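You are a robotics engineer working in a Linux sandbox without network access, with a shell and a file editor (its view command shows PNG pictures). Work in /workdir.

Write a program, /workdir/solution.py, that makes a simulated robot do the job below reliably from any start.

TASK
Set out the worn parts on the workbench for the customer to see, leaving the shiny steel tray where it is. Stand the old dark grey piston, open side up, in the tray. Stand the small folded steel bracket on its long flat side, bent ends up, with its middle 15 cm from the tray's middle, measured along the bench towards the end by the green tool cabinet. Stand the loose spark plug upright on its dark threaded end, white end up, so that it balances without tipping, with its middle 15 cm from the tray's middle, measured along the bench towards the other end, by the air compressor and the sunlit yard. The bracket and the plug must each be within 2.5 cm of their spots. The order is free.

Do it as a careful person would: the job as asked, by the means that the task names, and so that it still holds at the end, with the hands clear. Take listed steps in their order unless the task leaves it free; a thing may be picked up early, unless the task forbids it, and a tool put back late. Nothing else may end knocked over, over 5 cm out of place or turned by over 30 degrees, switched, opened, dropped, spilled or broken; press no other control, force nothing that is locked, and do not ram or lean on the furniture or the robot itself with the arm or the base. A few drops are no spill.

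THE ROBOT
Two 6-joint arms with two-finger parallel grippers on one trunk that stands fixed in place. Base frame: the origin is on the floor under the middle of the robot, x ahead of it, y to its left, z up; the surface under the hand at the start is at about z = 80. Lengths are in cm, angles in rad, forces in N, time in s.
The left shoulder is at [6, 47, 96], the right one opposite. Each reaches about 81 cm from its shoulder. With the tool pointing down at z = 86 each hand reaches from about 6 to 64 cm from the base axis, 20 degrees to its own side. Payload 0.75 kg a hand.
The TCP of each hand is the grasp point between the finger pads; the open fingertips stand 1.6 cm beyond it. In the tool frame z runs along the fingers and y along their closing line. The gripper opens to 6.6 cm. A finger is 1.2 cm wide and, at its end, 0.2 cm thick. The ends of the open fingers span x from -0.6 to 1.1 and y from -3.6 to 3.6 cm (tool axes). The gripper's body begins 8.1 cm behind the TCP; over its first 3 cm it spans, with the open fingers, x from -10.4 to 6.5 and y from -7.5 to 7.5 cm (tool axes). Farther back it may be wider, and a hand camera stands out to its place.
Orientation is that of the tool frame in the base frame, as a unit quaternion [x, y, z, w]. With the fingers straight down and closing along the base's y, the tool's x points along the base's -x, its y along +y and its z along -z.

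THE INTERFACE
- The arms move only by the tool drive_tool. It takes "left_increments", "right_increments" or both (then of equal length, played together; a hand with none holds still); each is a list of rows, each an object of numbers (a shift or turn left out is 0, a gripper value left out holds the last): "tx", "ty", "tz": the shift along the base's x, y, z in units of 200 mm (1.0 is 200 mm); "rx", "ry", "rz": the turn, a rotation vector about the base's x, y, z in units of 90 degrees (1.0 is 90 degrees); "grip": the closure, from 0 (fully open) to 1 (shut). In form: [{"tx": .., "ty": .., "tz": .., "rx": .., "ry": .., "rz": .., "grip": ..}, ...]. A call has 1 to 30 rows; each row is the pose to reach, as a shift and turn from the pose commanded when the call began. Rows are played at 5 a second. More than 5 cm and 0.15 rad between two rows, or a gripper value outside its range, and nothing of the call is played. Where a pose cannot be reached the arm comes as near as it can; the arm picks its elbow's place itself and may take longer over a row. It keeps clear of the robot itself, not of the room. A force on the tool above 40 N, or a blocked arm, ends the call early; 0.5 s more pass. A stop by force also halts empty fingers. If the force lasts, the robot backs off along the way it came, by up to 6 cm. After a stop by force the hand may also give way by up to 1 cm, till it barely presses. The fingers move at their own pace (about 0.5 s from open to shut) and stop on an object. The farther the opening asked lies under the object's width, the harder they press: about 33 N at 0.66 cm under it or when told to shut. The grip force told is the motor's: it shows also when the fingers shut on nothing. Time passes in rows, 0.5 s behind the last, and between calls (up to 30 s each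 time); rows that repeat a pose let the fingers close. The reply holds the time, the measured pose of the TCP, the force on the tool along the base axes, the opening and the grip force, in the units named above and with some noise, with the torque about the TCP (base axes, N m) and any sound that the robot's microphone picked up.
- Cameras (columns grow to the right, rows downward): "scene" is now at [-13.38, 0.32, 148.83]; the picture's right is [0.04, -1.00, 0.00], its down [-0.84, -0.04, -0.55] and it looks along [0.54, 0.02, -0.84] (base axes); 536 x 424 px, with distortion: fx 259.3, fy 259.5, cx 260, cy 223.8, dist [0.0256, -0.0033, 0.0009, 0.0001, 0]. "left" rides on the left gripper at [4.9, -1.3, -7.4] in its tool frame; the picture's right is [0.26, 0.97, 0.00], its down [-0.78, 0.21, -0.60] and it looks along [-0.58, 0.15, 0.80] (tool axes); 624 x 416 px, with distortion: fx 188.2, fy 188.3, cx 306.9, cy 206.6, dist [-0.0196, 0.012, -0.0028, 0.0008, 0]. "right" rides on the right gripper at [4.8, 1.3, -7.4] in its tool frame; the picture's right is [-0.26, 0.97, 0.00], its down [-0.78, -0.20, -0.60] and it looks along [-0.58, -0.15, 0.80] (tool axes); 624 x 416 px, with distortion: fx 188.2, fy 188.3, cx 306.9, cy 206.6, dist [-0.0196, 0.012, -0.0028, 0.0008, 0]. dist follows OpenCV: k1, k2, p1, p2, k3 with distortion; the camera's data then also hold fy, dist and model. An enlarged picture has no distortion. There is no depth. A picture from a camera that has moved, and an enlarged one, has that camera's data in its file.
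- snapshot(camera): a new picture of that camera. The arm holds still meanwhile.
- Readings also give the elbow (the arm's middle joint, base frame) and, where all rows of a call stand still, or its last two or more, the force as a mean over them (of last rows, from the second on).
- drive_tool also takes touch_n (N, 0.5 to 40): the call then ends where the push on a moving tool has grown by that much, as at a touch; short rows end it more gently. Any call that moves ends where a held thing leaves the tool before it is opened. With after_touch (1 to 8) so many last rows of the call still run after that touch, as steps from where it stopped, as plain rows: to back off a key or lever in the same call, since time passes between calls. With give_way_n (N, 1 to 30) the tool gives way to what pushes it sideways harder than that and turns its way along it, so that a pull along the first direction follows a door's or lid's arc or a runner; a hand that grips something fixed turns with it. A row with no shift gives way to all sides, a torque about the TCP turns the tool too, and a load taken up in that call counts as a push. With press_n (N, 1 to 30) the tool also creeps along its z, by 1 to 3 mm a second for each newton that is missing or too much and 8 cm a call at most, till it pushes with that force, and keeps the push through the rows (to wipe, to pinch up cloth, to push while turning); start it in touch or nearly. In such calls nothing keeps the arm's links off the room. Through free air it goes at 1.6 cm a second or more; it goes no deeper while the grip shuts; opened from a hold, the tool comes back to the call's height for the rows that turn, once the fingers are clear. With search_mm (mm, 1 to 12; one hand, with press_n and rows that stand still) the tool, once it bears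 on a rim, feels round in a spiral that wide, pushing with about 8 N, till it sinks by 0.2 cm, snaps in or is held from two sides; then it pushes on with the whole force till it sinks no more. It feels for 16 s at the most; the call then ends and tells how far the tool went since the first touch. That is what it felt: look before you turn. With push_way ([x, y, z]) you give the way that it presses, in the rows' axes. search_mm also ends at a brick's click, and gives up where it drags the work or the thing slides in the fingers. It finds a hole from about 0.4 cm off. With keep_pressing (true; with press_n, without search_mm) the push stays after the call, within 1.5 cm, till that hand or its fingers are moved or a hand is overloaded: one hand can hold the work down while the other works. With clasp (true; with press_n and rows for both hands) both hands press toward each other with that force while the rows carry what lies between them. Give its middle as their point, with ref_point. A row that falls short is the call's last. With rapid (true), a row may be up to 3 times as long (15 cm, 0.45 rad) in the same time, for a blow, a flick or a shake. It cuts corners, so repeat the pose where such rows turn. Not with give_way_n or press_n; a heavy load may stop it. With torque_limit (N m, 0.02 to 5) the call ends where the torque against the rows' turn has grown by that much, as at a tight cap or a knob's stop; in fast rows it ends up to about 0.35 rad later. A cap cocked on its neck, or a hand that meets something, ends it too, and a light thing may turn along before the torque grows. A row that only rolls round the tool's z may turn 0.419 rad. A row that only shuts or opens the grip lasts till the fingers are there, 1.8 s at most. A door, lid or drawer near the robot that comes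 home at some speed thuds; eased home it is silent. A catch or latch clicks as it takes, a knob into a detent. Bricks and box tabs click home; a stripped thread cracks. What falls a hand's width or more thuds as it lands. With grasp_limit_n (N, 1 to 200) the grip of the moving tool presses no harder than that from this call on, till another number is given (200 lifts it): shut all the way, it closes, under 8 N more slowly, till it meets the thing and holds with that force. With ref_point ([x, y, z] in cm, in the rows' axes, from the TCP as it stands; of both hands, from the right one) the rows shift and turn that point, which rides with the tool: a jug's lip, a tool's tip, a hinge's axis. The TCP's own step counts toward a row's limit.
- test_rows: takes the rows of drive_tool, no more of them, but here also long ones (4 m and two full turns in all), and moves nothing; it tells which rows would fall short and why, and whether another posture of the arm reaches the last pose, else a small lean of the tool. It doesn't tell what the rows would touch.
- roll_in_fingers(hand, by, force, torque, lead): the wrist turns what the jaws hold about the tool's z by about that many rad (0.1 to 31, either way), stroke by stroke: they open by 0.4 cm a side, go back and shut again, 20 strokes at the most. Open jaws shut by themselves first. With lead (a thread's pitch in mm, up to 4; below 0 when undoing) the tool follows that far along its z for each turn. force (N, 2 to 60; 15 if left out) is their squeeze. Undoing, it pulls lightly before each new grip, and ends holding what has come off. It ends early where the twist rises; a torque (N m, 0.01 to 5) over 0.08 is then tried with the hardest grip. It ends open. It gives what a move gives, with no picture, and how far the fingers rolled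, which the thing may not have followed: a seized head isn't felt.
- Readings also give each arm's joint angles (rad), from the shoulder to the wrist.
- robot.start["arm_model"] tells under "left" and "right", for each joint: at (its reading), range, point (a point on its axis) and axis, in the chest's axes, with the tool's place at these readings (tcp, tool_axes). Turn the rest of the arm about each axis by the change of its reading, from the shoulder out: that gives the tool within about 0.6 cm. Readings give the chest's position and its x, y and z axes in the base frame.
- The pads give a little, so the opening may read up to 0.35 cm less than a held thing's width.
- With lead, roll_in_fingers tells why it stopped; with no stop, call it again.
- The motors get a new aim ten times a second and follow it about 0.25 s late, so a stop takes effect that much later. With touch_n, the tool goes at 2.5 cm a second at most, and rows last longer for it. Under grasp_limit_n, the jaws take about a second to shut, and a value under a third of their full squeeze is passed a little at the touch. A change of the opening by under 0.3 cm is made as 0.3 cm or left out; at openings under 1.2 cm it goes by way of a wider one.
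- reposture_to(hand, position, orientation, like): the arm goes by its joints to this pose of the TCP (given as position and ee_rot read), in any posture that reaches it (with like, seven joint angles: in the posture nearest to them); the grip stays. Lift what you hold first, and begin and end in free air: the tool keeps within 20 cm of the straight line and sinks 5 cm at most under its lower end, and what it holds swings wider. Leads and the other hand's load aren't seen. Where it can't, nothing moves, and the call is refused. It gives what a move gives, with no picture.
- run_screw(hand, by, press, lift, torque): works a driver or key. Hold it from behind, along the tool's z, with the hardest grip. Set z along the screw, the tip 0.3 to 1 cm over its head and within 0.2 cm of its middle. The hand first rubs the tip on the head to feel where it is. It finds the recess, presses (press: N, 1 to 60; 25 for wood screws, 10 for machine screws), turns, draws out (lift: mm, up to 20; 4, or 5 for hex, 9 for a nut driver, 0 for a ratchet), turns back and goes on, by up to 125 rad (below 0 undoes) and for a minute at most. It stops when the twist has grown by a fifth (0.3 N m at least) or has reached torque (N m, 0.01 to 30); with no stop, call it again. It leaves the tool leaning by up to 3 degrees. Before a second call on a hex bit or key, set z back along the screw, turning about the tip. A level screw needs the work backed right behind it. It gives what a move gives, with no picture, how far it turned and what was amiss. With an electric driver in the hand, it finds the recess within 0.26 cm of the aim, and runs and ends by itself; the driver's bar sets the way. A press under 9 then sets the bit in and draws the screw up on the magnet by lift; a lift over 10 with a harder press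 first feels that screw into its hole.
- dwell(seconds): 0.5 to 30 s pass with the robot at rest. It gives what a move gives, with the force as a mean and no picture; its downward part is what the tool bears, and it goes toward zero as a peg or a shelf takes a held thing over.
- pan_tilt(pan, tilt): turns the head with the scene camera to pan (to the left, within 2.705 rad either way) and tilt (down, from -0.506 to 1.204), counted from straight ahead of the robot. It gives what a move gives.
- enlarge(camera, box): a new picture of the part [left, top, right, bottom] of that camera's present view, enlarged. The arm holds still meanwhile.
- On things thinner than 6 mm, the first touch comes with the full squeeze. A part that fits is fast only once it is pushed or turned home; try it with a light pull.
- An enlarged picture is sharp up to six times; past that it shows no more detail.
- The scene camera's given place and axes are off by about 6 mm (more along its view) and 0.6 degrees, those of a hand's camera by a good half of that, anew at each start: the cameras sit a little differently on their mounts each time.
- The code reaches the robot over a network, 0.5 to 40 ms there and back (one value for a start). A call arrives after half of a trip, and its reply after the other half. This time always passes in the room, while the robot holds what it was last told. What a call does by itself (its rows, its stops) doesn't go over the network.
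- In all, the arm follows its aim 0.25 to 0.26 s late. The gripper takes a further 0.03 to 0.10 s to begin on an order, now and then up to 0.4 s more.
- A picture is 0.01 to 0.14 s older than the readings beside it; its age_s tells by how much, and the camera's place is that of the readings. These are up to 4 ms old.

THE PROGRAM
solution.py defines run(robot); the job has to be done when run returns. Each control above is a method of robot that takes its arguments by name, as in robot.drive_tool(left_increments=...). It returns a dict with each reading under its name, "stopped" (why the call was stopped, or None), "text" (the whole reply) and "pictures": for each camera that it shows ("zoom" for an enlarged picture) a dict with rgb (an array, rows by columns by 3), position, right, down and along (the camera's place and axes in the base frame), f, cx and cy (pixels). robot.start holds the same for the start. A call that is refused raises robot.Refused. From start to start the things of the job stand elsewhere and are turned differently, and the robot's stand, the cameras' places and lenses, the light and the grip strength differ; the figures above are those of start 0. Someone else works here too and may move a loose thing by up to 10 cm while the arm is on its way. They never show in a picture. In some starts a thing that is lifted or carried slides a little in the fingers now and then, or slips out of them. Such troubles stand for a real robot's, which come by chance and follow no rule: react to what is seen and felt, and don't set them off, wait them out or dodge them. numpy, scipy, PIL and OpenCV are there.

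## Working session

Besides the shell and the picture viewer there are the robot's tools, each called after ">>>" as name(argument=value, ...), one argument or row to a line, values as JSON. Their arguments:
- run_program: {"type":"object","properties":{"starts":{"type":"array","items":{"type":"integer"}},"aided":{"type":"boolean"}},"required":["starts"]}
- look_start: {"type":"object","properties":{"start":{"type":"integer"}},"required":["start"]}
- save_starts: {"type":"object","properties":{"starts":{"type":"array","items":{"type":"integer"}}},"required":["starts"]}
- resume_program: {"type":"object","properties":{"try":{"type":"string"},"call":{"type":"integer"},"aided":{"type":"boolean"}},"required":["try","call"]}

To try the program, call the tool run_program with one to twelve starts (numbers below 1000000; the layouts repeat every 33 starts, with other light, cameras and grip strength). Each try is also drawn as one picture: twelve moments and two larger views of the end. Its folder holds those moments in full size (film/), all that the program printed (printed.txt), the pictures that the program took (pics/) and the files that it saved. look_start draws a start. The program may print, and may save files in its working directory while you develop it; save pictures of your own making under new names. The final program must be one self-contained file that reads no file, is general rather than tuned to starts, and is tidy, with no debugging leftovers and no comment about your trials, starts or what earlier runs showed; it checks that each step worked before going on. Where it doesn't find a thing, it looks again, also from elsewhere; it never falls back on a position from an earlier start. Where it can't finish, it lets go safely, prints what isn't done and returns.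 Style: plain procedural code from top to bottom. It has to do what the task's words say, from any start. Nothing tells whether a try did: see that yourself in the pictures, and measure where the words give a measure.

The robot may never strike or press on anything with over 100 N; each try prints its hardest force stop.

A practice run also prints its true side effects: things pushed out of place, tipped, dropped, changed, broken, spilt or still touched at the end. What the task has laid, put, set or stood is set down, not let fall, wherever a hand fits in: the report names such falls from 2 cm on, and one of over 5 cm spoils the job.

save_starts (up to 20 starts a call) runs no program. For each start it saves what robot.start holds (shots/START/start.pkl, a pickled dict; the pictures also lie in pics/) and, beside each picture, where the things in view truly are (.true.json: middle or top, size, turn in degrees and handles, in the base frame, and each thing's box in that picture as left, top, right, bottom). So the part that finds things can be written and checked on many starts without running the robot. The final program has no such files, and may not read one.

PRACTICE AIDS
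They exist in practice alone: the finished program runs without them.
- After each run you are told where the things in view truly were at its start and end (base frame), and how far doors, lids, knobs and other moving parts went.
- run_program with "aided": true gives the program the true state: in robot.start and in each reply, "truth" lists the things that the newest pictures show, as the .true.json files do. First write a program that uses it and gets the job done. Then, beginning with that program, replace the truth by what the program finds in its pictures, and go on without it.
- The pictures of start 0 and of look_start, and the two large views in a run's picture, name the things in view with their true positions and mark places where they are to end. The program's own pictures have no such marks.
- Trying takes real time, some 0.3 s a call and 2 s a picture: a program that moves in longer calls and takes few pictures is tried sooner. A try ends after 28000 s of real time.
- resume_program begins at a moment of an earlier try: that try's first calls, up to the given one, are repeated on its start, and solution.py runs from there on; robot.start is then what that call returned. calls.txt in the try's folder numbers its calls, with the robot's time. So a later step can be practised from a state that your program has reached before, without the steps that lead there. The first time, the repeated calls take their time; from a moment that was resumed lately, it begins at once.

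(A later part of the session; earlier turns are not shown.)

>>> run_program(
  starts=[1,2,4,5,8,10,11,13,14,17,19,22],
  aided=true,
)

```text
start 1: the program ran to its end; ended at 44 s after 48 calls; force stops 0; side effects: none; picture: runs/007_start1/film.png
truly, at the start (base frame, cm): old piston middle [31.3, 6.2, 81.8], turned 171.0 degrees; bolt dish top [55.0, 2.4, 80.4], turned -90.0 degrees; steel bracket middle [37.0, 8.5, 81.0], turned -90.0 degrees; workbench top [78.0, 17.5, 80.0], turned -90.0 degrees; old spark plug middle [41.4, -13.0, 80.8], turned -90.0 degrees; parts tray middle [55.0, 2.4, 81.2], turned -90.0 degrees; right bench drawer middle [43.9, -7.5, 67.0], slid to 0.0 (shut 0.0, open 34.0)
truly, at the end (base frame, cm): old piston middle [31.3, 6.2, 81.8], turned 171.0 degrees; bolt dish top [55.0, 2.4, 80.4], turned -90.0 degrees; steel bracket middle [37.0, 8.5, 81.0], turned -90.0 degrees; workbench top [78.0, 17.5, 80.0], turned -90.0 degrees; old spark plug middle [41.4, -13.0, 80.8], turned -90.0 degrees
truly, parts that move: right bench drawer slides from 0 (shut) to 340 (open) mm: 0 at the start, 0 to 0 on the way, 0 at the end; left bench drawer slides from 0 (shut) to 340 (open) mm: 0 at the start, 0 to 0 on the way, 0 at the end
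left t 2.0 cmd [ 22  42 108] err [ 0.11 -0.33  0.54] rot [-0.8  0.1  0.1] F [8.0, -4.0, 6.1] w 6.6 0.1 None []
right t 4.1 cmd [ 22 -42 108] err [0.52 0.15 0.62] rot [0.9 0.3 0.1] F [9.1, 3.6, 5.7] w 6.6 0.1 None []
right t 8.2 cmd [ 41.4 -13.   96.8] err [-0.1  -0.12  0.37] rot [ 0.2 -0.3  0.3] F [-13.9, -13.3, -5.1] w 6.6 0.1 None []
right t 9.7 cmd [ 41.4 -13.   87.8] err [0.13 0.24 0.69] rot [ 0.6 -0.6  0. ] F [1.9, 0.8, 4.4] w 6.6 0.1 None []
right t 13.5 cmd [ 41.4 -13.   87.8] err [-0.24 -0.08  0.29] rot [ 0.3  1.5 -0.3] F [-14.5, -11.3, -0.9] w 6.6 0.0 None []
right t 17.3 cmd [ 32 -28  95] err [-0.17  0.04 -0.27] rot [0.1 0.5 0.5] F [10.2, 9.9, -1.0] w 6.6 0.1 None []
right t 19.0 cmd [ 32. -28.  95.] err [-0.2   0.01 -0.28] rot [0.1 0.5 0.3] F [10.5, 7.8, -2.9] w 6.6 0.1 None []
right t 21.0 cmd [ 32. -28.  95.] err [-0.22 -0.15 -0.33] rot [-0.3  0.5 -0. ] F [11.4, 8.7, -1.1] w 4.6 0.0 None []
right t 23.0 cmd [ 32. -28.  95.] err [-0.24 -0.15 -0.31] rot [-0.3  0.5 -0. ] F [7.1, 4.4, -4.4] w 2.6 0.0 None []
right t 25.1 cmd [ 32. -28.  95.] err [-0.26 -0.16 -0.3 ] rot [-0.3  0.5 -0. ] F [8.6, 4.5, -1.7] w 0.0 16.6 None []
right t 26.9 cmd [ 22 -42 108] err [ 0.03 -0.13 -0.13] rot [0.2 0.3 0.1] F [1.6, 1.3, -7.7] w 6.6 0.1 None []
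left t 29.7 cmd [37.   8.5 97. ] err [-0.22  0.2   0.04] rot [0.  1.5 0.3] F [-12.6, 17.1, -6.6] w 6.6 0.1 None []
left t 31.3 cmd [37.   8.5 88. ] err [ 0.15 -0.11  0.6 ] rot [-0.4  1.1  0.1] F [3.5, -4.4, 6.4] w 6.6 0.0 None []
left t 35.1 cmd [32 28 95] err [-0.18  0.01 -0.18] rot [ 0.1  0.6 -0.2] F [11.4, -9.6, -0.5] w 6.6 0.2 None []
left t 36.8 cmd [32. 28. 95.] err [-0.21  0.06 -0.19] rot [ 0.1  0.6 -0.1] F [10.8, -8.5, -1.6] w 6.6 0.1 None []
left t 38.8 cmd [32. 28. 95.] err [-0.32  0.19 -0.17] rot [ 0.1  0.6 -0.1] F [10.1, -9.0, 1.8] w 4.6 0.1 None []
left t 40.7 cmd [32. 28. 95.] err [-0.33  0.21 -0.17] rot [ 0.1  0.6 -0.1] F [6.7, -6.9, 0.1] w 2.6 0.1 None []
left t 42.7 cmd [32. 28. 95.] err [-0.33  0.24 -0.17] rot [ 0.1  0.6 -0.1] F [7.2, -6.5, -0.4] w 0.0 16.6 None []
left t 44.5 cmd [ 22  42 108] err [ 0.09  0.17 -0.17] rot [-0.6  0.7 -0.2] F [0.7, -1.5, -9.0] w 6.56 0.0 None []

start 2: the program ran to its end; ended at 43 s after 48 calls; force stops 0; side effects: none; picture: runs/007_start2/film.png
truly, at the start (base frame, cm): old piston middle [44.0, 8.1, 81.8], turned 87.0 degrees; bolt dish top [52.6, -10.4, 80.4], turned -90.0 degrees; steel bracket middle [24.4, 11.4, 81.0], turned -90.0 degrees; workbench top [73.0, 17.5, 80.0], turned -90.0 degrees; old spark plug middle [36.4, -13.0, 80.8], turned -90.0 degrees; parts tray middle [52.6, -10.4, 81.2], turned -90.0 degrees; right bench drawer middle [38.9, -7.5, 67.0], slid to 0.0 (shut 0.0, open 34.0)
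truly, at the end (base frame, cm): old piston middle [44.0, 8.1, 81.8], turned 87.0 degrees; bolt dish top [52.6, -10.4, 80.4], turned -90.0 degrees; steel bracket middle [24.4, 11.4, 81.0], turned -90.0 degrees; workbench top [73.0, 17.5, 80.0], turned -90.0 degrees; old spark plug middle [36.4, -13.0, 80.8], turned -90.0 degrees; left bench drawer middle [38.9, 45.5, 67.0], slid to 0.0 (shut 0.0, open 34.0)
truly, parts that move: right bench drawer slides from 0 (shut) to 340 (open) mm: 0 at the start, 0 to 0 on the way, 0 at the end; left bench drawer slides from 0 (shut) to 340 (open) mm: 0 at the start, 0 to 0 on the way, 0 at the end
left t 2.4 cmd [ 22  42 108] err [0.52 0.09 0.42] rot [-0.8  0.1 -0. ] F [8.7, -1.6, 4.8] w 6.61 0.1 None []
right t 4.3 cmd [ 22 -42 108] err [0.45 0.18 0.67] rot [0.8 0.1 0.2] F [9.2, 3.7, 8.3] w 6.61 0.1 None []
right t 8.0 cmd [ 36.4 -13.   96.8] err [-0.45 -0.51  0.3 ] rot [-0.  -0.3  0.2] F [-11.2, -14.4, -4.9] w 6.61 0.1 None []
right t 9.5 cmd [ 36.4 -13.   87.8] err [-0.05  0.13  0.77] rot [ 0.5 -0.6  0.2] F [2.5, 3.5, 6.0] w 6.61 0.1 None []
right t 13.2 cmd [ 36.4 -13.   87.8] err [-0.26 -0.33  0.06] rot [-0.   1.5 -0.2] F [-7.9, -7.3, -0.4] w 6.61 0.0 None []
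right t 17.0 cmd [ 32 -28  95] err [ 0.04  0.26 -0.21] rot [0.1 0.5 0.2] F [11.7, 9.0, 0.2] w 6.61 0.1 None []
right t 18.7 cmd [ 32. -28.  95.] err [ 0.    0.23 -0.23] rot [0.1 0.5 0.2] F [10.6, 9.2, -1.2] w 6.61 0.1 None []
right t 20.6 cmd [ 32. -28.  95.] err [ 0.05  0.1  -0.26] rot [-0.2  0.3  0.3] F [9.2, 6.6, -1.7] w 4.61 0.0 None []
right t 22.5 cmd [ 32. -28.  95.] err [-0.02  0.1  -0.25] rot [-0.2  0.3  0.1] F [7.6, 6.2, -1.5] w 2.61 0.0 None []
right t 24.5 cmd [ 32. -28.  95.] err [-0.04  0.06 -0.24] rot [-0.2  0.5  0.2] F [4.6, 5.5, -3.4] w 0.0 23.9 None []
right t 26.2 cmd [ 22 -42 108] err [ 0.14  0.49 -0.38] rot [0.1 0.7 0.2] F [1.2, 1.5, -9.3] w 6.58 0.0 None []
left t 28.9 cmd [24.4 11.4 97. ] err [0.18 0.68 0.85] rot [0.1 1.2 0.6] F [-5.2, 11.0, -1.6] w 6.61 0.1 None []
left t 30.4 cmd [24.4 11.4 88. ] err [0.02 0.33 0.99] rot [-0.6  1.2  0.3] F [1.3, -1.7, 5.3] w 6.61 0.1 None []
left t 34.2 cmd [32 28 95] err [-0.04 -0.24  0.02] rot [-0.1  0.6 -0.2] F [10.3, -9.1, -0.4] w 6.61 0.0 None []
left t 35.9 cmd [32. 28. 95.] err [-0.06 -0.21  0.02] rot [-0.1  0.6 -0.2] F [9.9, -8.2, -0.2] w 6.61 0.0 None []
left t 37.8 cmd [32. 28. 95.] err [-0.08 -0.19  0.02] rot [-0.1  0.6 -0.2] F [8.8, -7.9, -1.8] w 4.61 0.0 None []
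left t 39.8 cmd [32. 28. 95.] err [-0.12 -0.16  0.  ] rot [-0.1  0.6 -0.2] F [10.1, -7.2, -1.1] w 2.61 0.0 None []
left t 41.7 cmd [32. 28. 95.] err [-0.14 -0.14  0.  ] rot [-0.1  0.6 -0.2] F [9.3, -7.4, -1.2] w 0.0 24.4 None []
left t 43.4 cmd [ 22  42 108] err [ 0.28 -0.3   0.17] rot [-0.5  0.7 -0.1] F [1.9, -1.4, -7.5] w 6.61 0.1 None []

start 4: the program ran to its end; ended at 44 s after 48 calls; force stops 0; side effects: none; picture: runs/007_start4/film.png
truly, at the start (base frame, cm): old piston middle [45.3, 5.0, 81.8], turned 85.0 degrees; bolt dish top [57.2, -10.8, 80.4], turned -90.0 degrees; steel bracket middle [36.8, 11.3, 81.0], turned -90.0 degrees; workbench top [73.0, 17.5, 80.0], turned -90.0 degrees; old spark plug middle [36.4, -13.0, 80.8], turned -90.0 degrees; parts tray middle [57.2, -10.8, 81.2], turned -90.0 degrees; right bench drawer middle [38.9, -7.5, 67.0], slid to 0.0 (shut 0.0, open 34.0)
truly, at the end (base frame, cm): old piston middle [45.3, 5.0, 81.8], turned 85.0 degrees; bolt dish top [57.2, -10.8, 80.4], turned -90.0 degrees; steel bracket middle [36.8, 11.3, 81.0], turned -90.0 degrees; workbench top [73.0, 17.5, 80.0], turned -90.0 degrees; old spark plug middle [36.4, -13.0, 80.8], turned -90.0 degrees; left bench drawer middle [38.9, 45.5, 67.0], slid to 0.0 (shut 0.0, open 34.0)
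truly, parts that move: right bench drawer slides from 0 (shut) to 340 (open) mm: 0 at the start, 0 to 0 on the way, 0 at the end; left bench drawer slides from 0 (shut) to 340 (open) mm: 0 at the start, 0 to 0 on the way, 0 at the end
left t 2.4 cmd [ 22  42 108] err [ 0.22 -0.23  0.91] rot [-1.1  0.2 -0. ] F [8.2, -4.2, 5.9] w 6.6 0.0 None []
right t 4.3 cmd [ 22 -42 108] err [0.34 0.11 0.4 ] rot [0.5 0.3 0.2] F [7.9, 4.0, 5.5] w 6.6 0.1 None []
right t 8.2 cmd [ 36.4 -13.   96.8] err [-0.02 -0.51  0.09] rot [ 0.3 -0.2 -0.1] F [-9.2, -12.9, -4.3] w 6.6 0.1 None []
right t 9.8 cmd [ 36.4 -13.   87.8] err [-0.04 -0.2   0.52] rot [ 0.6 -0.5 -0.2] F [2.4, 1.2, 6.0] w 6.6 0.0 None []
right t 13.5 cmd [ 36.4 -13.   87.8] err [-0.36 -0.3   0.29] rot [ 0.2  1.3 -0.2] F [-9.8, -11.4, 0.3] w 6.6 0.1 None []
right t 17.3 cmd [ 32 -28  95] err [-0.16 -0.04 -0.1 ] rot [-0.2  0.8  0.3] F [11.2, 10.2, -0.2] w 6.6 0.1 None []
right t 19.0 cmd [ 32. -28.  95.] err [-0.19 -0.07 -0.11] rot [-0.2  0.8  0.3] F [11.1, 8.5, -0.7] w 6.6 0.1 None []
right t 21.0 cmd [ 32. -28.  95.] err [-0.19 -0.09 -0.1 ] rot [-0.2  0.8 -0. ] F [6.0, 5.6, -2.7] w 4.6 0.0 None []
right t 22.9 cmd [ 32. -28.  95.] err [-0.19 -0.11 -0.1 ] rot [-0.2  0.8 -0. ] F [5.8, 6.0, -2.3] w 2.6 0.0 None []
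right t 24.9 cmd [ 32. -28.  95.] err [-0.19 -0.13 -0.1 ] rot [-0.2  0.7 -0. ] F [6.8, 6.0, -0.3] w 0.0 19.2 None []
right t 26.6 cmd [ 22 -42 108] err [ 0.04  0.02 -0.12] rot [0.2 0.6 0. ] F [2.4, 2.7, -6.9] w 6.58 0.0 None []
left t 29.3 cmd [36.8 11.3 97. ] err [-0.24  0.28  0.44] rot [-0.3  1.6  0.8] F [-11.7, 14.2, -4.8] w 6.6 0.1 None []
left t 30.9 cmd [36.8 11.3 88. ] err [-0.16  0.2   0.88] rot [-0.5  1.3  0.5] F [1.6, -1.2, 6.5] w 6.6 0.0 None []
left t 34.6 cmd [32 28 95] err [-0.08 -0.1   0.1 ] rot [-0.1  0.5 -0.3] F [10.2, -8.6, -1.9] w 6.6 0.1 None []
left t 36.4 cmd [32. 28. 95.] err [-0.11 -0.06  0.1 ] rot [ 0.   0.5 -0.3] F [10.3, -8.7, -2.4] w 6.6 0.0 None []
left t 38.3 cmd [32. 28. 95.] err [-0.14  0.01  0.09] rot [ 0.   0.5 -0.2] F [10.5, -8.5, 0.1] w 4.6 0.1 None []
left t 40.3 cmd [32. 28. 95.] err [-0.16  0.03  0.09] rot [0.  0.5 0. ] F [9.7, -7.7, -1.3] w 2.6 0.0 None []
left t 42.2 cmd [32. 28. 95.] err [-0.18  0.05  0.09] rot [0.  0.5 0. ] F [10.1, -7.6, -2.5] w 0.0 18.9 None []
left t 43.9 cmd [ 22  42 108] err [ 0.11 -0.14  0.43] rot [-0.5  0.7 -0.1] F [2.2, -1.2, -7.1] w 6.58 0.1 None []

start 5: the program ran to its end; ended at 43 s after 48 calls; force stops 0; side effects: none; picture: runs/007_start5/film.png
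truly, at the start (base frame, cm): old piston middle [26.0, -14.8, 81.8], turned 105.0 degrees; bolt dish top [50.2, -6.7, 80.4], turned -90.0 degrees; steel bracket middle [40.5, 17.2, 81.0], turned -90.0 degrees; workbench top [73.0, 12.5, 80.0], turned -90.0 degrees; old spark plug middle [36.4, -18.0, 80.8], turned -90.0 degrees; parts tray middle [50.2, -6.7, 81.2], turned -90.0 degrees; right bench drawer middle [38.9, -12.5, 67.0], slid to 0.0 (shut 0.0, open 34.0)
truly, at the end (base frame, cm): old piston middle [26.0, -14.8, 81.8], turned 105.0 degrees; bolt dish top [50.2, -6.7, 80.4], turned -90.0 degrees; steel bracket middle [40.5, 17.2, 81.0], turned -90.0 degrees; workbench top [73.0, 12.5, 80.0], turned -90.0 degrees; old spark plug middle [36.4, -18.0, 80.8], turned -90.0 degrees; left bench drawer middle [38.9, 40.5, 67.0], slid to 0.0 (shut 0.0, open 34.0)
truly, parts that move: right bench drawer slides from 0 (shut) to 340 (open) mm: 0 at the start, 0 to 0 on the way, 0 at the end; left bench drawer slides from 0 (shut) to 340 (open) mm: 0 at the start, 0 to 0 on the way, 0 at the end
left t 2.6 cmd [ 22  42 108] err [ 0.27 -0.14  1.02] rot [-1.1  0.3 -0.1] F [8.8, -4.3, 6.2] w 6.59 0.1 None []
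right t 4.5 cmd [ 22 -42 108] err [0.21 0.26 0.66] rot [ 0.9 -0.3  0. ] F [7.9, 2.9, 5.8] w 6.59 0.0 None []
right t 8.0 cmd [ 36.4 -18.   96.8] err [-0.36 -0.7   0.25] rot [-0.1  0.1  0.1] F [-9.1, -10.0, -2.1] w 6.59 0.0 None []
right t 9.5 cmd [ 36.4 -18.   87.8] err [ 0.2  -0.12  0.62] rot [ 0.5 -0.6  0. ] F [3.8, 2.3, 6.2] w 6.59 0.0 None []
right t 13.2 cmd [ 36.4 -18.   87.8] err [-0.3  -0.25  0.35] rot [ 0.2  1.4 -0.3] F [-10.4, -7.9, -1.0] w 6.59 0.1 None []
right t 17.0 cmd [ 32 -28  95] err [ 0.04  0.02 -0.07] rot [-0.   0.2  0.3] F [8.4, 5.7, -1.2] w 6.59 0.0 None []
right t 18.7 cmd [ 32. -28.  95.] err [-0.01 -0.04 -0.1 ] rot [-0.1  0.3  0.3] F [6.9, 5.2, -2.4] w 6.59 0.0 None []
right t 20.6 cmd [ 32. -28.  95.] err [-0.01 -0.07 -0.09] rot [-0.1  0.3  0.1] F [5.6, 4.2, -3.6] w 4.61 0.1 None []
right t 22.5 cmd [ 32. -28.  95.] err [-0.03 -0.08 -0.09] rot [-0.1  0.3  0.1] F [8.9, 6.1, -0.1] w 2.6 0.1 None []
right t 24.4 cmd [ 32. -28.  95.] err [-0.06 -0.05 -0.07] rot [0.1 0.5 0.1] F [3.6, 2.9, -3.2] w 0.0 25.4 None []
right t 26.2 cmd [ 22 -42 108] err [ 0.17  0.04 -0.16] rot [ 0.5  0.5 -0.1] F [0.3, 1.3, -7.4] w 6.59 0.0 None []
left t 28.9 cmd [40.5 17.2 97. ] err [-0.05  0.28  0.31] rot [-0.1  1.9  0.6] F [-13.7, 13.5, -6.5] w 6.59 0.1 None []
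left t 30.4 cmd [40.5 17.2 88. ] err [0.25 0.   0.84] rot [-0.5  1.5  0.5] F [3.6, -2.5, 5.9] w 6.59 0.0 None []
left t 34.1 cmd [32 28 95] err [ 0.02 -0.21  0.17] rot [-0.3  0.3 -0.5] F [11.7, -9.2, -1.0] w 6.59 0.0 None []
left t 35.9 cmd [32. 28. 95.] err [-0.01 -0.18  0.15] rot [-0.2  0.3 -0.5] F [12.0, -8.3, -1.7] w 6.59 0.1 None []
left t 37.8 cmd [32. 28. 95.] err [-0.03 -0.14  0.13] rot [-0.3  0.5 -0.2] F [10.1, -9.1, -1.3] w 4.61 0.1 None []
left t 39.7 cmd [32. 28. 95.] err [-0.14 -0.05  0.14] rot [-0.3  0.5 -0. ] F [11.1, -8.3, 1.0] w 2.6 0.1 None []
left t 41.6 cmd [32. 28. 95.] err [-0.15 -0.03  0.13] rot [-0.3  0.5 -0. ] F [8.1, -6.9, 0.7] w 0.0 25.9 None []
left t 43.4 cmd [ 22  42 108] err [-0.03 -0.11  0.18] rot [-0.5  0.5  0.1] F [-1.0, -0.9, -9.2] w 6.59 0.0 None []

start 8: the program ran to its end; ended at 45 s after 48 calls; force stops 0; side effects: none; picture: runs/007_start8/film.png
truly, at the start (base frame, cm): old piston middle [27.5, 12.0, 81.8], turned -98.0 degrees; bolt dish top [48.0, 5.0, 80.4], turned -90.0 degrees; steel bracket middle [39.8, 15.2, 81.0], turned -90.0 degrees; workbench top [73.0, 17.5, 80.0], turned -90.0 degrees; old spark plug middle [36.4, -13.0, 80.8], turned -90.0 degrees; parts tray middle [48.0, 5.0, 81.2], turned -90.0 degrees; right bench drawer middle [38.9, -7.5, 67.0], slid to 0.0 (shut 0.0, open 34.0); spark plug middle [65.0, 47.0, 91.2], turned -90.0 degrees; left bench drawer middle [38.9, 45.5, 67.0], slid to 0.0 (shut 0.0, open 34.0)
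truly, at the end (base frame, cm): old piston middle [27.5, 12.0, 81.8], turned -98.0 degrees; bolt dish top [48.0, 5.0, 80.4], turned -90.0 degrees; steel bracket middle [40.2, 5.5, 81.0], turned -96.0 degrees; workbench top [73.0, 17.5, 80.0], turned -90.0 degrees; old spark plug middle [36.4, -13.0, 80.8], turned -90.0 degrees; left bench drawer middle [38.9, 45.5, 67.0], slid to 0.0 (shut 0.0, open 34.0)
truly, parts that move: right bench drawer slides from 0 (shut) to 340 (open) mm: 0 at the start, 0 to 0 on the way, 0 at the end; left bench drawer slides from 0 (shut) to 340 (open) mm: 0 at the start, 0 to 0 on the way, 0 at the end
left t 2.0 cmd [ 22  42 108] err [ 0.42 -0.26  0.57] rot [-0.6 -0.   0.1] F [9.7, -3.7, 6.4] w 6.6 0.1 None []
right t 4.3 cmd [ 22 -42 108] err [0.19 0.3  0.67] rot [0.9 0.  0.1] F [7.3, 3.1, 4.7] w 6.6 0.1 None []
right t 8.5 cmd [ 36.4 -13.   96.8] err [-0.25 -0.35  0.44] rot [ 0.5 -0.1  0.2] F [-8.5, -11.1, -3.9] w 6.6 0.1 None []
right t 10.0 cmd [ 36.4 -13.   87.8] err [-0.07 -0.08  0.73] rot [ 0.7 -0.5  0. ] F [1.2, 1.5, 5.7] w 6.6 0.0 None []
right t 13.9 cmd [ 36.4 -13.   87.8] err [-0.26 -0.18  0.43] rot [-0.   1.5 -0.3] F [-10.0, -10.9, -0.4] w 6.6 0.0 None []
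right t 17.8 cmd [ 32 -28  95] err [-0.1   0.04  0.05] rot [0.3 0.5 0.5] F [9.9, 8.3, 1.1] w 6.6 0.0 None []
right t 19.5 cmd [ 32. -28.  95.] err [-0.12  0.02  0.05] rot [0.3 0.5 0.5] F [9.5, 8.3, 0.0] w 6.6 0.1 None []
right t 21.5 cmd [ 32. -28.  95.] err [-0.13  0.    0.04] rot [0.3 0.5 0.2] F [8.3, 6.7, -0.3] w 4.61 0.1 None []
right t 23.5 cmd [ 32. -28.  95.] err [-0.13  0.    0.05] rot [0.3 0.5 0.1] F [6.5, 5.9, -2.0] w 2.59 0.1 None []
right t 25.5 cmd [ 32. -28.  95.] err [-0.14 -0.02  0.05] rot [0.3 0.5 0.1] F [8.3, 6.9, -0.2] w 0.0 25.9 None []
right t 27.3 cmd [ 22 -42 108] err [0.18 0.09 0.27] rot [0.5 0.3 0.1] F [0.5, 1.1, -6.7] w 6.6 0.1 None []
left t 30.1 cmd [39.8 15.2 97. ] err [-0.21  0.52  0.12] rot [-0.2  1.3  0.5] F [-12.9, 12.8, -5.1] w 6.6 0.0 None []
left t 31.6 cmd [39.8 15.2 88. ] err [0.07 0.16 0.58] rot [-0.6  0.9  0.3] F [2.6, -2.0, 6.8] w 6.6 0.1 None []
left t 35.5 cmd [32 28 95] err [ 0.01 -0.21 -0.22] rot [ 0.2  0.3 -0.5] F [12.5, -9.8, -1.7] w 6.6 0.0 None []
left t 37.2 cmd [32. 28. 95.] err [-0.02 -0.18 -0.23] rot [ 0.2  0.3 -0.3] F [10.7, -9.1, -1.6] w 6.6 0.1 None []
left t 39.2 cmd [32. 28. 95.] err [-0.02 -0.06 -0.24] rot [ 0.2  0.5 -0.1] F [6.0, -5.3, -3.4] w 4.61 0.0 None []
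left t 41.2 cmd [32. 28. 95.] err [-0.04 -0.03 -0.24] rot [ 0.2  0.5 -0.1] F [11.2, -7.2, -0.4] w 2.59 0.1 None []
left t 43.2 cmd [32. 28. 95.] err [-0.06 -0.01 -0.24] rot [ 0.2  0.5 -0.1] F [9.3, -8.4, -1.1] w 0.0 25.8 None []
left t 45.0 cmd [ 22  42 108] err [ 0.12 -0.14 -0.03] rot [-0.1  0.6 -0. ] F [1.6, -1.2, -8.2] w 6.6 0.0 None []

start 10: the program ran to its end; ended at 45 s after 48 calls; force stops 0; side effects: none; picture: runs/007_start10/film.png
truly, at the start (base frame, cm): old piston middle [34.2, 0.0, 81.8], turned -116.0 degrees; bolt dish top [53.8, -1.7, 80.4], turned -90.0 degrees; steel bracket middle [43.8, 8.7, 81.0], turned -90.0 degrees; workbench top [78.0, 22.5, 80.0], turned -90.0 degrees; old spark plug middle [41.4, -8.0, 80.8], turned -90.0 degrees; parts tray middle [53.8, -1.7, 81.2], turned -90.0 degrees; right bench drawer middle [43.9, -2.5, 67.0], slid to 0.0 (shut 0.0, open 34.0)
truly, at the end (base frame, cm): old piston middle [34.2, 0.0, 81.8], turned -116.0 degrees; bolt dish top [53.8, -1.7, 80.4], turned -90.0 degrees; steel bracket middle [43.8, 8.7, 81.0], turned -90.0 degrees; workbench top [78.0, 22.5, 80.0], turned -90.0 degrees; old spark plug middle [41.4, -8.0, 80.8], turned -90.0 degrees
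truly, parts that move: right bench drawer slides from 0 (shut) to 340 (open) mm: 0 at the start, 0 to 0 on the way, 0 at the end; left bench drawer slides from 0 (shut) to 340 (open) mm: 0 at the start, 0 to 0 on the way, 0 at the end
left t 2.1 cmd [ 22  42 108] err [ 0.56 -0.26  0.54] rot [-0.7  0.1 -0. ] F [9.7, -2.6, 5.3] w 6.6 0.0 None []
right t 4.5 cmd [ 22 -42 108] err [0.35 0.36 0.66] rot [0.8 0.  0. ] F [8.0, 2.7, 6.6] w 6.6 0.1 None []
right t 9.1 cmd [41.4 -8.  96.8] err [-0.27 -0.62  0.2 ] rot [0.3 0.1 0.3] F [-16.4, -18.5, -7.4] w 6.6 0.1 None []
right t 10.7 cmd [41.4 -8.  87.8] err [ 0.05 -0.15  0.57] rot [ 0.7 -0.3  0.1] F [3.7, 5.1, 6.5] w 6.6 0.1 None []
right t 14.5 cmd [41.4 -8.  87.8] err [-0.21 -0.16  0.24] rot [ 0.2  1.6 -0.2] F [-3.9, -3.8, 2.5] w 6.6 0.0 None []
right t 18.3 cmd [ 32 -28  95] err [ 0.13  0.23 -0.06] rot [-0.   0.3  0.2] F [11.2, 8.9, -0.9] w 6.6 0.1 None []
right t 20.1 cmd [ 32. -28.  95.] err [ 0.1   0.19 -0.07] rot [-0.1  0.5  0.1] F [10.5, 8.4, -1.5] w 6.6 0.1 None []
right t 22.1 cmd [ 32. -28.  95.] err [ 0.08  0.11 -0.06] rot [-0.   0.5  0.2] F [5.6, 4.7, -2.9] w 4.6 0.0 None []
right t 24.1 cmd [ 32. -28.  95.] err [ 0.04  0.11 -0.04] rot [-0.   0.5  0.1] F [3.6, 3.5, -3.7] w 2.6 0.0 None []
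right t 26.1 cmd [ 32. -28.  95.] err [ 0.03  0.09 -0.05] rot [-0.   0.5  0.1] F [9.8, 7.2, 1.0] w 0.0 25.8 None []
right t 27.9 cmd [ 22 -42 108] err [0.21 0.41 0.11] rot [0.5 0.7 0.3] F [0.3, 1.1, -9.2] w 6.6 0.0 None []
left t 30.6 cmd [43.8  8.7 97. ] err [-0.32  0.37  0.08] rot [-0.1  1.4  0.5] F [-17.8, 17.8, -7.4] w 6.6 0.1 None []
left t 32.1 cmd [43.8  8.7 88. ] err [-0.03  0.03  0.3 ] rot [-0.3  1.1  0.4] F [3.8, -4.7, 6.7] w 6.6 0.2 None []
left t 36.0 cmd [32 28 95] err [ 0.03 -0.11 -0.14] rot [-0.1  0.5 -0.1] F [12.2, -9.9, -1.4] w 6.6 0.0 None []
left t 37.7 cmd [32. 28. 95.] err [ 0.   -0.08 -0.15] rot [-0.1  0.5 -0.1] F [11.2, -8.8, -1.0] w 6.6 0.0 None []
left t 39.5 cmd [32. 28. 95.] err [-0.05 -0.01 -0.16] rot [ 0.   0.6 -0.1] F [9.2, -8.0, -3.5] w 4.6 0.0 None []
left t 41.5 cmd [32. 28. 95.] err [-0.08  0.02 -0.16] rot [ 0.   0.6 -0.1] F [9.7, -7.7, -1.7] w 2.6 0.1 None []
left t 43.5 cmd [32. 28. 95.] err [-0.1   0.04 -0.16] rot [ 0.   0.6 -0.1] F [9.4, -7.7, -1.1] w 0.0 26.1 None []
left t 45.3 cmd [ 22  42 108] err [ 0.23 -0.07 -0.01] rot [-0.2  0.6  0.1] F [0.9, -1.9, -7.7] w 6.6 0.1 None []

start 11: the program ran to its end; ended at 44 s after 48 calls; force stops 0; side effects: none; picture: runs/007_start11/film.png
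truly, at the start (base frame, cm): old piston middle [34.0, 3.9, 81.8], turned -2.0 degrees; bolt dish top [49.3, -11.3, 80.4], turned -90.0 degrees; steel bracket middle [37.1, 20.4, 81.0], turned -90.0 degrees; workbench top [73.0, 17.5, 80.0], turned -90.0 degrees; old spark plug middle [36.4, -13.0, 80.8], turned -90.0 degrees; parts tray middle [49.3, -11.3, 81.2], turned -90.0 degrees; right bench drawer middle [38.9, -7.5, 67.0], slid to 0.0 (shut 0.0, open 34.0)
truly, at the end (base frame, cm): old piston middle [34.0, 3.9, 81.8], turned -2.0 degrees; bolt dish top [49.3, -11.3, 80.4], turned -90.0 degrees; steel bracket middle [37.1, 20.4, 81.0], turned -90.0 degrees; workbench top [73.0, 17.5, 80.0], turned -90.0 degrees; old spark plug middle [36.4, -13.0, 80.8], turned -90.0 degrees; left bench drawer middle [38.9, 45.5, 67.0], slid to 0.0 (shut 0.0, open 34.0)
truly, parts that move: right bench drawer slides from 0 (shut) to 340 (open) mm: 0 at the start, 0 to 0 on the way, 0 at the end; left bench drawer slides from 0 (shut) to 340 (open) mm: 0 at the start, 0 to 0 on the way, 0 at the end
left t 2.6 cmd [ 22  42 108] err [ 0.32 -0.19  0.84] rot [-0.9  0.2 -0. ] F [8.2, -4.2, 7.1] w 6.61 0.0 None []
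right t 4.7 cmd [ 22 -42 108] err [0.31 0.13 0.69] rot [ 1.   0.1 -0.1] F [7.1, 2.7, 4.9] w 6.61 0.1 None []
right t 8.3 cmd [ 36.4 -13.   96.8] err [-0.15 -0.47  0.21] rot [ 0.3 -0.1  0.2] F [-11.1, -11.4, -4.1] w 6.61 0.1 None []
right t 9.8 cmd [ 36.4 -13.   87.8] err [-0.02 -0.04  0.56] rot [ 0.5 -0.3  0. ] F [2.8, 1.5, 5.9] w 6.61 0.0 None []
right t 13.6 cmd [ 36.4 -13.   87.8] err [-0.32 -0.24  0.19] rot [-0.1  1.5 -0.2] F [-11.4, -11.9, 0.7] w 6.61 0.1 None []
right t 17.3 cmd [ 32 -28  95] err [ 0.06  0.09 -0.23] rot [0.1 0.5 0.1] F [11.3, 9.4, -0.7] w 6.61 0.1 None []
right t 19.0 cmd [ 32. -28.  95.] err [ 0.03  0.05 -0.24] rot [0.1 0.5 0. ] F [8.8, 7.8, -1.5] w 6.61 0.0 None []
right t 20.9 cmd [ 32. -28.  95.] err [ 0.01  0.04 -0.23] rot [0.2 0.5 0.1] F [5.5, 5.5, -3.0] w 4.58 0.1 None []
right t 22.9 cmd [ 32. -28.  95.] err [-0.01  0.05 -0.22] rot [0.2 0.6 0.1] F [4.3, 6.3, -1.7] w 2.59 0.0 None []
right t 24.8 cmd [ 32. -28.  95.] err [ 0.01 -0.05 -0.2 ] rot [-0.   0.5  0.1] F [7.3, 4.0, -2.0] w 0.0 26.2 None []
right t 26.5 cmd [ 22 -42 108] err [0.07 0.27 0.08] rot [0.5 0.7 0.1] F [-0.6, 1.0, -7.9] w 6.61 0.0 None []
left t 29.2 cmd [37.1 20.4 97. ] err [-0.19  0.4   0.51] rot [0.  1.9 0.3] F [-11.1, 9.2, -4.7] w 6.61 0.0 None []
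left t 30.8 cmd [37.1 20.4 88. ] err [0.11 0.13 0.97] rot [-0.4  1.4  0.2] F [2.9, -1.0, 6.2] w 6.61 0.0 None []
left t 34.5 cmd [32 28 95] err [ 0.07 -0.13 -0.01] rot [-0.3  0.2 -0.5] F [10.1, -10.3, 0.2] w 6.61 0.0 None []
left t 36.2 cmd [32. 28. 95.] err [ 0.04 -0.1  -0.02] rot [-0.3  0.2 -0.5] F [10.0, -8.4, -0.8] w 6.61 0.2 None []
left t 38.1 cmd [32. 28. 95.] err [-0.05 -0.02  0.02] rot [-0.1  0.5  0.1] F [6.0, -2.8, -3.2] w 4.58 0.1 None []
left t 40.1 cmd [32. 28. 95.] err [-0.07 -0.02  0.04] rot [-0.1  0.5  0.1] F [2.5, -3.8, -3.4] w 2.59 0.2 None []
left t 42.0 cmd [32. 28. 95.] err [-0.07 -0.02  0.05] rot [-0.2  0.5  0.1] F [4.9, -4.3, -0.9] w 0.0 26.2 None []
left t 43.7 cmd [ 22  42 108] err [ 0.1  -0.27  0.23] rot [-0.7  0.5 -0. ] F [0.5, -1.2, -8.1] w 6.61 0.1 None []

start 13: the program ran to its end; ended at 45 s after 48 calls; force stops 0; side effects: none; picture: runs/007_start13/film.png
truly, at the start (base frame, cm): old piston middle [30.9, 4.5, 81.8], turned 78.0 degrees; bolt dish top [50.1, 3.2, 80.4], turned -90.0 degrees; steel bracket middle [33.2, 24.3, 81.0], turned -90.0 degrees; workbench top [73.0, 17.5, 80.0], turned -90.0 degrees; old spark plug middle [36.4, -13.0, 80.8], turned -90.0 degrees; parts tray middle [50.1, 3.2, 81.2], turned -90.0 degrees; right bench drawer middle [38.9, -7.5, 67.0], slid to 0.0 (shut 0.0, open 34.0)
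truly, at the end (base frame, cm): old piston middle [30.9, 4.5, 81.8], turned 78.0 degrees; bolt dish top [50.1, 3.2, 80.4], turned -90.0 degrees; steel bracket middle [33.2, 24.3, 81.0], turned -90.0 degrees; workbench top [73.0, 17.5, 80.0], turned -90.0 degrees; old spark plug middle [36.4, -13.0, 80.8], turned -90.0 degrees; left bench drawer middle [38.9, 45.5, 67.0], slid to 0.0 (shut 0.0, open 34.0)
truly, parts that move: right bench drawer slides from 0 (shut) to 340 (open) mm: 0 at the start, 0 to 0 on the way, 0 at the end; left bench drawer slides from 0 (shut) to 340 (open) mm: 0 at the start, 0 to 0 on the way, 0 at the end
left t 2.2 cmd [ 22  42 108] err [ 0.22 -0.27  0.7 ] rot [-0.9  0.2 -0.1] F [9.1, -3.7, 8.0] w 6.61 0.0 None []
right t 4.7 cmd [ 22 -42 108] err [0.22 0.34 0.85] rot [ 1.   0.2 -0.1] F [7.0, 2.9, 4.7] w 6.61 0.1 None []
right t 8.6 cmd [ 36.4 -13.   96.8] err [-0.22 -0.23  0.44] rot [ 0.6 -0.3  0.1] F [-9.8, -11.6, -4.7] w 6.61 0.0 None []
right t 10.1 cmd [ 36.4 -13.   87.8] err [-0.01  0.04  0.91] rot [ 0.8 -0.6  0.1] F [2.7, 2.9, 5.8] w 6.61 0.1 None []
right t 13.9 cmd [ 36.4 -13.   87.8] err [-0.21 -0.25  0.47] rot [ 0.2  1.6 -0.2] F [-11.0, -11.8, -0.9] w 6.61 0.1 None []
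right t 17.7 cmd [ 32 -28  95] err [0.04 0.15 0.14] rot [0.2 0.2 0.3] F [10.7, 8.4, -1.3] w 6.61 0.0 None []
right t 19.4 cmd [ 32. -28.  95.] err [0.01 0.11 0.13] rot [0.2 0.3 0.3] F [9.8, 7.6, -0.6] w 6.61 0.0 None []
right t 21.4 cmd [ 32. -28.  95.] err [ 0.05 -0.01  0.15] rot [0.2 0.3 0. ] F [6.8, 5.4, -2.6] w 4.59 0.0 None []
right t 23.3 cmd [ 32. -28.  95.] err [ 0.01 -0.03  0.15] rot [0.2 0.5 0. ] F [7.9, 5.5, -1.1] w 2.6 0.1 None []
right t 25.3 cmd [ 32. -28.  95.] err [-0.05 -0.06  0.14] rot [0.2 0.5 0. ] F [10.7, 7.7, 0.5] w 0.0 26.1 None []
right t 27.1 cmd [ 22 -42 108] err [0.02 0.13 0.41] rot [0.5 0.5 0. ] F [0.6, 1.4, -7.4] w 6.58 0.0 None []
left t 29.8 cmd [33.2 24.3 97. ] err [-0.3   0.51  0.36] rot [0.1 1.9 0.3] F [-11.4, 10.6, -3.0] w 6.61 0.1 None []
left t 31.3 cmd [33.2 24.3 88. ] err [0.04 0.17 0.93] rot [-0.5  1.1  0.2] F [1.6, -2.4, 7.2] w 6.61 0.0 None []
left t 35.1 cmd [32 28 95] err [-0.22  0.09 -0.48] rot [ 0.5  1.  -0.5] F [1.3, -1.9, -8.0] w 6.61 0.1 None []
left t 36.8 cmd [32. 28. 95.] err [-0.19  0.11 -0.41] rot [ 0.5  0.9 -0.5] F [1.2, -2.8, -7.1] w 6.61 0.0 None []
left t 38.8 cmd [32. 28. 95.] err [-0.14  0.14 -0.37] rot [ 0.3  1.  -0.1] F [3.7, -4.6, -5.9] w 4.59 0.0 None []
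left t 40.7 cmd [32. 28. 95.] err [-0.11  0.15 -0.31] rot [ 0.5  0.8 -0.1] F [5.9, -3.4, -4.1] w 2.6 0.1 None []
left t 42.9 cmd [32. 28. 95.] err [-0.12  0.08 -0.29] rot [ 0.2  0.9 -0.1] F [5.8, -4.9, -3.0] w 0.0 25.5 None []
left t 44.7 cmd [ 22  42 108] err [ 0.14 -0.29 -0.07] rot [-0.3  0.8 -0.2] F [0.8, -1.2, -8.8] w 6.58 0.2 None []

start 14: the program ran to its end; ended at 45 s after 48 calls; force stops 0; side effects: none; picture: runs/007_start14/film.png
truly, at the start (base frame, cm): old piston middle [28.0, 13.1, 81.8], turned 76.0 degrees; bolt dish top [55.9, -6.1, 80.4], turned -90.0 degrees; steel bracket middle [39.2, 0.1, 81.0], turned -90.0 degrees; workbench top [73.0, 17.5, 80.0], turned -90.0 degrees; old spark plug middle [36.4, -13.0, 80.8], turned -90.0 degrees; parts tray middle [55.9, -6.1, 81.2], turned -90.0 degrees; right bench drawer middle [38.9, -7.5, 67.0], slid to 0.0 (shut 0.0, open 34.0)
truly, at the end (base frame, cm): old piston middle [28.0, 13.1, 81.8], turned 76.0 degrees; bolt dish top [55.9, -6.1, 80.4], turned -90.0 degrees; steel bracket middle [39.2, 0.1, 81.0], turned -90.0 degrees; workbench top [73.0, 17.5, 80.0], turned -90.0 degrees; old spark plug middle [36.4, -13.0, 80.8], turned -90.0 degrees; left bench drawer middle [38.9, 45.5, 67.0], slid to 0.0 (shut 0.0, open 34.0)
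truly, parts that move: right bench drawer slides from 0 (shut) to 340 (open) mm: 0 at the start, 0 to 0 on the way, 0 at the end; left bench drawer slides from 0 (shut) to 340 (open) mm: 0 at the start, 0 to 0 on the way, 0 at the end
left t 2.4 cmd [ 22  42 108] err [ 0.19 -0.18  0.78] rot [-0.9  0.2  0.1] F [8.6, -2.1, 5.5] w 6.59 0.0 None []
right t 4.3 cmd [ 22 -42 108] err [0.42 0.19 0.59] rot [ 0.7 -0.1 -0.1] F [7.5, 3.6, 6.9] w 6.59 0.1 None []
right t 8.1 cmd [ 36.4 -13.   96.8] err [-0.3  -0.46  0.16] rot [ 0.2 -0.2  0. ] F [-11.0, -12.7, -4.6] w 6.59 0.0 None []
right t 9.6 cmd [ 36.4 -13.   87.8] err [-0.02 -0.06  0.77] rot [ 0.6 -0.5  0. ] F [3.0, 3.0, 6.3] w 6.59 0.0 None []
right t 13.4 cmd [ 36.4 -13.   87.8] err [-0.28 -0.17  0.19] rot [ 0.2  1.3 -0.2] F [-9.1, -9.4, -1.4] w 6.59 0.0 None []
right t 17.2 cmd [ 32 -28  95] err [ 0.    0.14 -0.17] rot [-0.1  0.3  0.3] F [8.3, 6.4, -2.8] w 6.59 0.1 None []
right t 18.9 cmd [ 32. -28.  95.] err [-0.01  0.12 -0.18] rot [-0.1  0.3  0.2] F [6.4, 6.3, -2.3] w 6.59 0.1 None []
right t 21.3 cmd [ 32. -28.  95.] err [-0.01  0.01 -0.16] rot [-0.   0.5  0.3] F [7.3, 6.6, -1.3] w 4.59 0.0 None []
right t 23.2 cmd [ 32. -28.  95.] err [-0.04 -0.02 -0.17] rot [ 0.   0.5 -0.1] F [10.1, 7.7, 0.9] w 2.59 0.1 None []
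right t 25.2 cmd [ 32. -28.  95.] err [-0.06 -0.04 -0.18] rot [-0.1  0.5 -0.1] F [10.8, 7.9, 0.0] w 0.0 22.6 None []
right t 26.9 cmd [ 22 -42 108] err [0.07 0.25 0.03] rot [0.1 0.6 0.1] F [-0.3, 1.3, -9.2] w 6.59 0.1 None []
left t 30.1 cmd [39.2  0.1 97. ] err [-0.23  1.05  0.32] rot [-0.2  1.3  1.5] F [-5.7, 8.6, -0.9] w 6.59 0.0 None []
left t 31.6 cmd [39.2  0.1 88. ] err [-0.51  1.3  -1.42] rot [1.4 2.5 1.5] F [17.7, -23.3, 0.0] w 6.59 0.0 None []
left t 35.4 cmd [32 28 95] err [-0.37  0.61  0.25] rot [-0.   0.3  0.8] F [7.2, -6.5, -2.7] w 6.59 0.1 None []
left t 37.2 cmd [32. 28. 95.] err [-0.38  0.64  0.25] rot [-0.   0.3  0.8] F [6.5, -5.5, -3.0] w 6.59 0.1 None []
left t 38.9 cmd [32. 28. 95.] err [-0.47  0.73  0.24] rot [-0.   0.2  1.1] F [10.1, -6.1, 0.1] w 4.59 0.0 None []
left t 40.9 cmd [32. 28. 95.] err [-0.47  0.76  0.24] rot [-0.   0.2  1.1] F [6.3, -6.3, -0.8] w 2.59 0.1 None []
left t 42.8 cmd [32. 28. 95.] err [-0.47  0.78  0.28] rot [-0.   0.5  1.1] F [0.3, -1.2, -4.8] w 0.0 22.9 None []
left t 44.6 cmd [ 22  42 108] err [-0.27  0.63  0.33] rot [-0.5  0.3  1.1] F [0.7, 0.6, -8.2] w 6.59 0.1 None []

start 17: the program ran to its end; ended at 45 s after 48 calls; force stops 0; side effects: none; picture: runs/007_start17/film.png
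truly, at the start (base frame, cm): old piston middle [35.6, 3.1, 81.8], turned -137.0 degrees; bolt dish top [56.8, 2.5, 80.4], turned -90.0 degrees; steel bracket middle [28.7, 21.3, 81.0], turned -90.0 degrees; workbench top [73.0, 17.5, 80.0], turned -90.0 degrees; old spark plug middle [36.4, -13.0, 80.8], turned -90.0 degrees; parts tray middle [56.8, 2.5, 81.2], turned -90.0 degrees; right bench drawer middle [38.9, -7.5, 67.0], slid to 0.0 (shut 0.0, open 34.0); spark plug middle [65.0, 47.0, 91.2], turned -90.0 degrees; left bench drawer middle [38.9, 45.5, 67.0], slid to 0.0 (shut 0.0, open 34.0)
truly, at the end (base frame, cm): old piston middle [35.6, 3.1, 81.8], turned -137.0 degrees; bolt dish top [56.8, 2.5, 80.4], turned -90.0 degrees; steel bracket middle [28.7, 21.3, 81.0], turned -90.0 degrees; workbench top [73.0, 17.5, 80.0], turned -90.0 degrees; old spark plug middle [36.4, -13.0, 80.8], turned -90.0 degrees; left bench drawer middle [38.9, 45.5, 67.0], slid to 0.0 (shut 0.0, open 34.0)
truly, parts that move: right bench drawer slides from 0 (shut) to 340 (open) mm: 0 at the start, 0 to 0 on the way, 0 at the end; left bench drawer slides from 0 (shut) to 340 (open) mm: 0 at the start, 0 to 0 on the way, 0 at the end
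left t 2.0 cmd [ 22  42 108] err [ 0.47 -0.22  0.58] rot [-0.6 -0.1  0.1] F [8.9, -3.7, 6.1] w 6.6 0.0 None []
right t 4.3 cmd [ 22 -42 108] err [0.52 0.35 0.81] rot [1.  0.2 0. ] F [10.8, 3.1, 6.3] w 6.6 0.1 None []
right t 8.3 cmd [ 36.4 -13.   96.8] err [-0.32 -0.14  0.44] rot [ 0.6 -0.1  0.1] F [-11.1, -12.9, -5.2] w 6.6 0.1 None []
right t 9.9 cmd [ 36.4 -13.   87.8] err [-0.14  0.12  0.78] rot [ 0.9 -0.3 -0.1] F [2.0, 2.2, 6.2] w 6.6 0.1 None []
right t 13.7 cmd [ 36.4 -13.   87.8] err [-0.32 -0.16  0.45] rot [0.2 1.6 0.2] F [-12.8, -12.3, -1.3] w 6.6 0.0 None []
right t 17.5 cmd [ 32 -28  95] err [ 0.08  0.18 -0.06] rot [-0.   0.3  0.5] F [12.2, 10.5, -1.1] w 6.6 0.2 None []
right t 19.3 cmd [ 32. -28.  95.] err [ 0.06  0.14 -0.06] rot [-0.   0.5  0.5] F [10.5, 8.6, -1.8] w 6.6 0.1 None []
right t 21.2 cmd [ 32. -28.  95.] err [0.02 0.12 0.01] rot [-0.   0.3  0.3] F [12.1, 9.1, -1.3] w 4.61 0.1 None []
right t 23.2 cmd [ 32. -28.  95.] err [-0.01 -0.01  0.03] rot [0.1 0.6 0.2] F [5.0, 6.0, -3.5] w 2.59 0.1 None []
right t 25.2 cmd [ 32. -28.  95.] err [-0.02 -0.03  0.04] rot [-0.   0.6  0.2] F [9.3, 7.4, -0.9] w 0.0 25.5 None []
right t 27.0 cmd [ 22 -42 108] err [0.13 0.24 0.24] rot [0.3 0.6 0.1] F [1.6, 1.8, -8.0] w 6.6 0.1 None []
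left t 29.7 cmd [28.7 21.3 97. ] err [-0.23  0.68  0.32] rot [0.  1.5 0.4] F [-8.6, 9.6, -2.9] w 6.6 0.2 None []
left t 31.3 cmd [28.7 21.3 88. ] err [-0.03  0.17  0.67] rot [-0.9  0.6  0.2] F [3.1, -1.4, 7.8] w 6.6 0.0 None []
left t 35.1 cmd [32 28 95] err [-0.36  0.12 -0.73] rot [ 0.9  1.1 -0.2] F [-0.2, -0.7, -9.0] w 6.6 0.0 None []
left t 36.8 cmd [32. 28. 95.] err [-0.31  0.11 -0.64] rot [ 0.7  1.  -0.2] F [2.3, -2.3, -8.3] w 6.6 0.0 None []
left t 38.8 cmd [32. 28. 95.] err [-0.25  0.1  -0.58] rot [0.7 0.9 0. ] F [4.1, -4.1, -5.8] w 4.61 0.0 None []
left t 40.8 cmd [32. 28. 95.] err [-0.24  0.08 -0.49] rot [0.5 0.8 0. ] F [7.5, -6.6, -2.4] w 2.59 0.1 None []
left t 42.8 cmd [32. 28. 95.] err [-0.25  0.09 -0.43] rot [0.6 0.8 0. ] F [1.8, -1.6, -4.8] w 0.0 25.7 None []
left t 44.6 cmd [ 22  42 108] err [ 0.2  -0.03  0.02] rot [ 0.   0.6 -0.2] F [0.9, -1.4, -9.0] w 6.6 0.0 None []

start 19: the program ran to its end; ended at 44 s after 48 calls; force stops 0; side effects: none; picture: runs/007_start19/film.png
truly, at the start (base frame, cm): old piston middle [30.0, 4.2, 81.8], turned -135.0 degrees; bolt dish top [61.6, -4.3, 80.4], turned -90.0 degrees; steel bracket middle [39.5, 22.2, 81.0], turned -90.0 degrees; workbench top [73.0, 17.5, 80.0], turned -90.0 degrees; old spark plug middle [36.4, -13.0, 80.8], turned -90.0 degrees; right bench drawer middle [38.9, -7.5, 67.0], slid to 0.0 (shut 0.0, open 34.0); parts tray middle [61.6, -4.3, 81.2], turned -90.0 degrees
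truly, at the end (base frame, cm): old piston middle [30.0, 4.2, 81.8], turned -135.0 degrees; bolt dish top [61.6, -4.3, 80.4], turned -90.0 degrees; steel bracket middle [39.5, 22.2, 81.0], turned -90.0 degrees; workbench top [73.0, 17.5, 80.0], turned -90.0 degrees; old spark plug middle [36.4, -13.0, 80.8], turned -90.0 degrees; left bench drawer middle [38.9, 45.5, 67.0], slid to 0.0 (shut 0.0, open 34.0)
truly, parts that move: right bench drawer slides from 0 (shut) to 340 (open) mm: 0 at the start, 0 to 0 on the way, 0 at the end; left bench drawer slides from 0 (shut) to 340 (open) mm: 0 at the start, 0 to 0 on the way, 0 at the end
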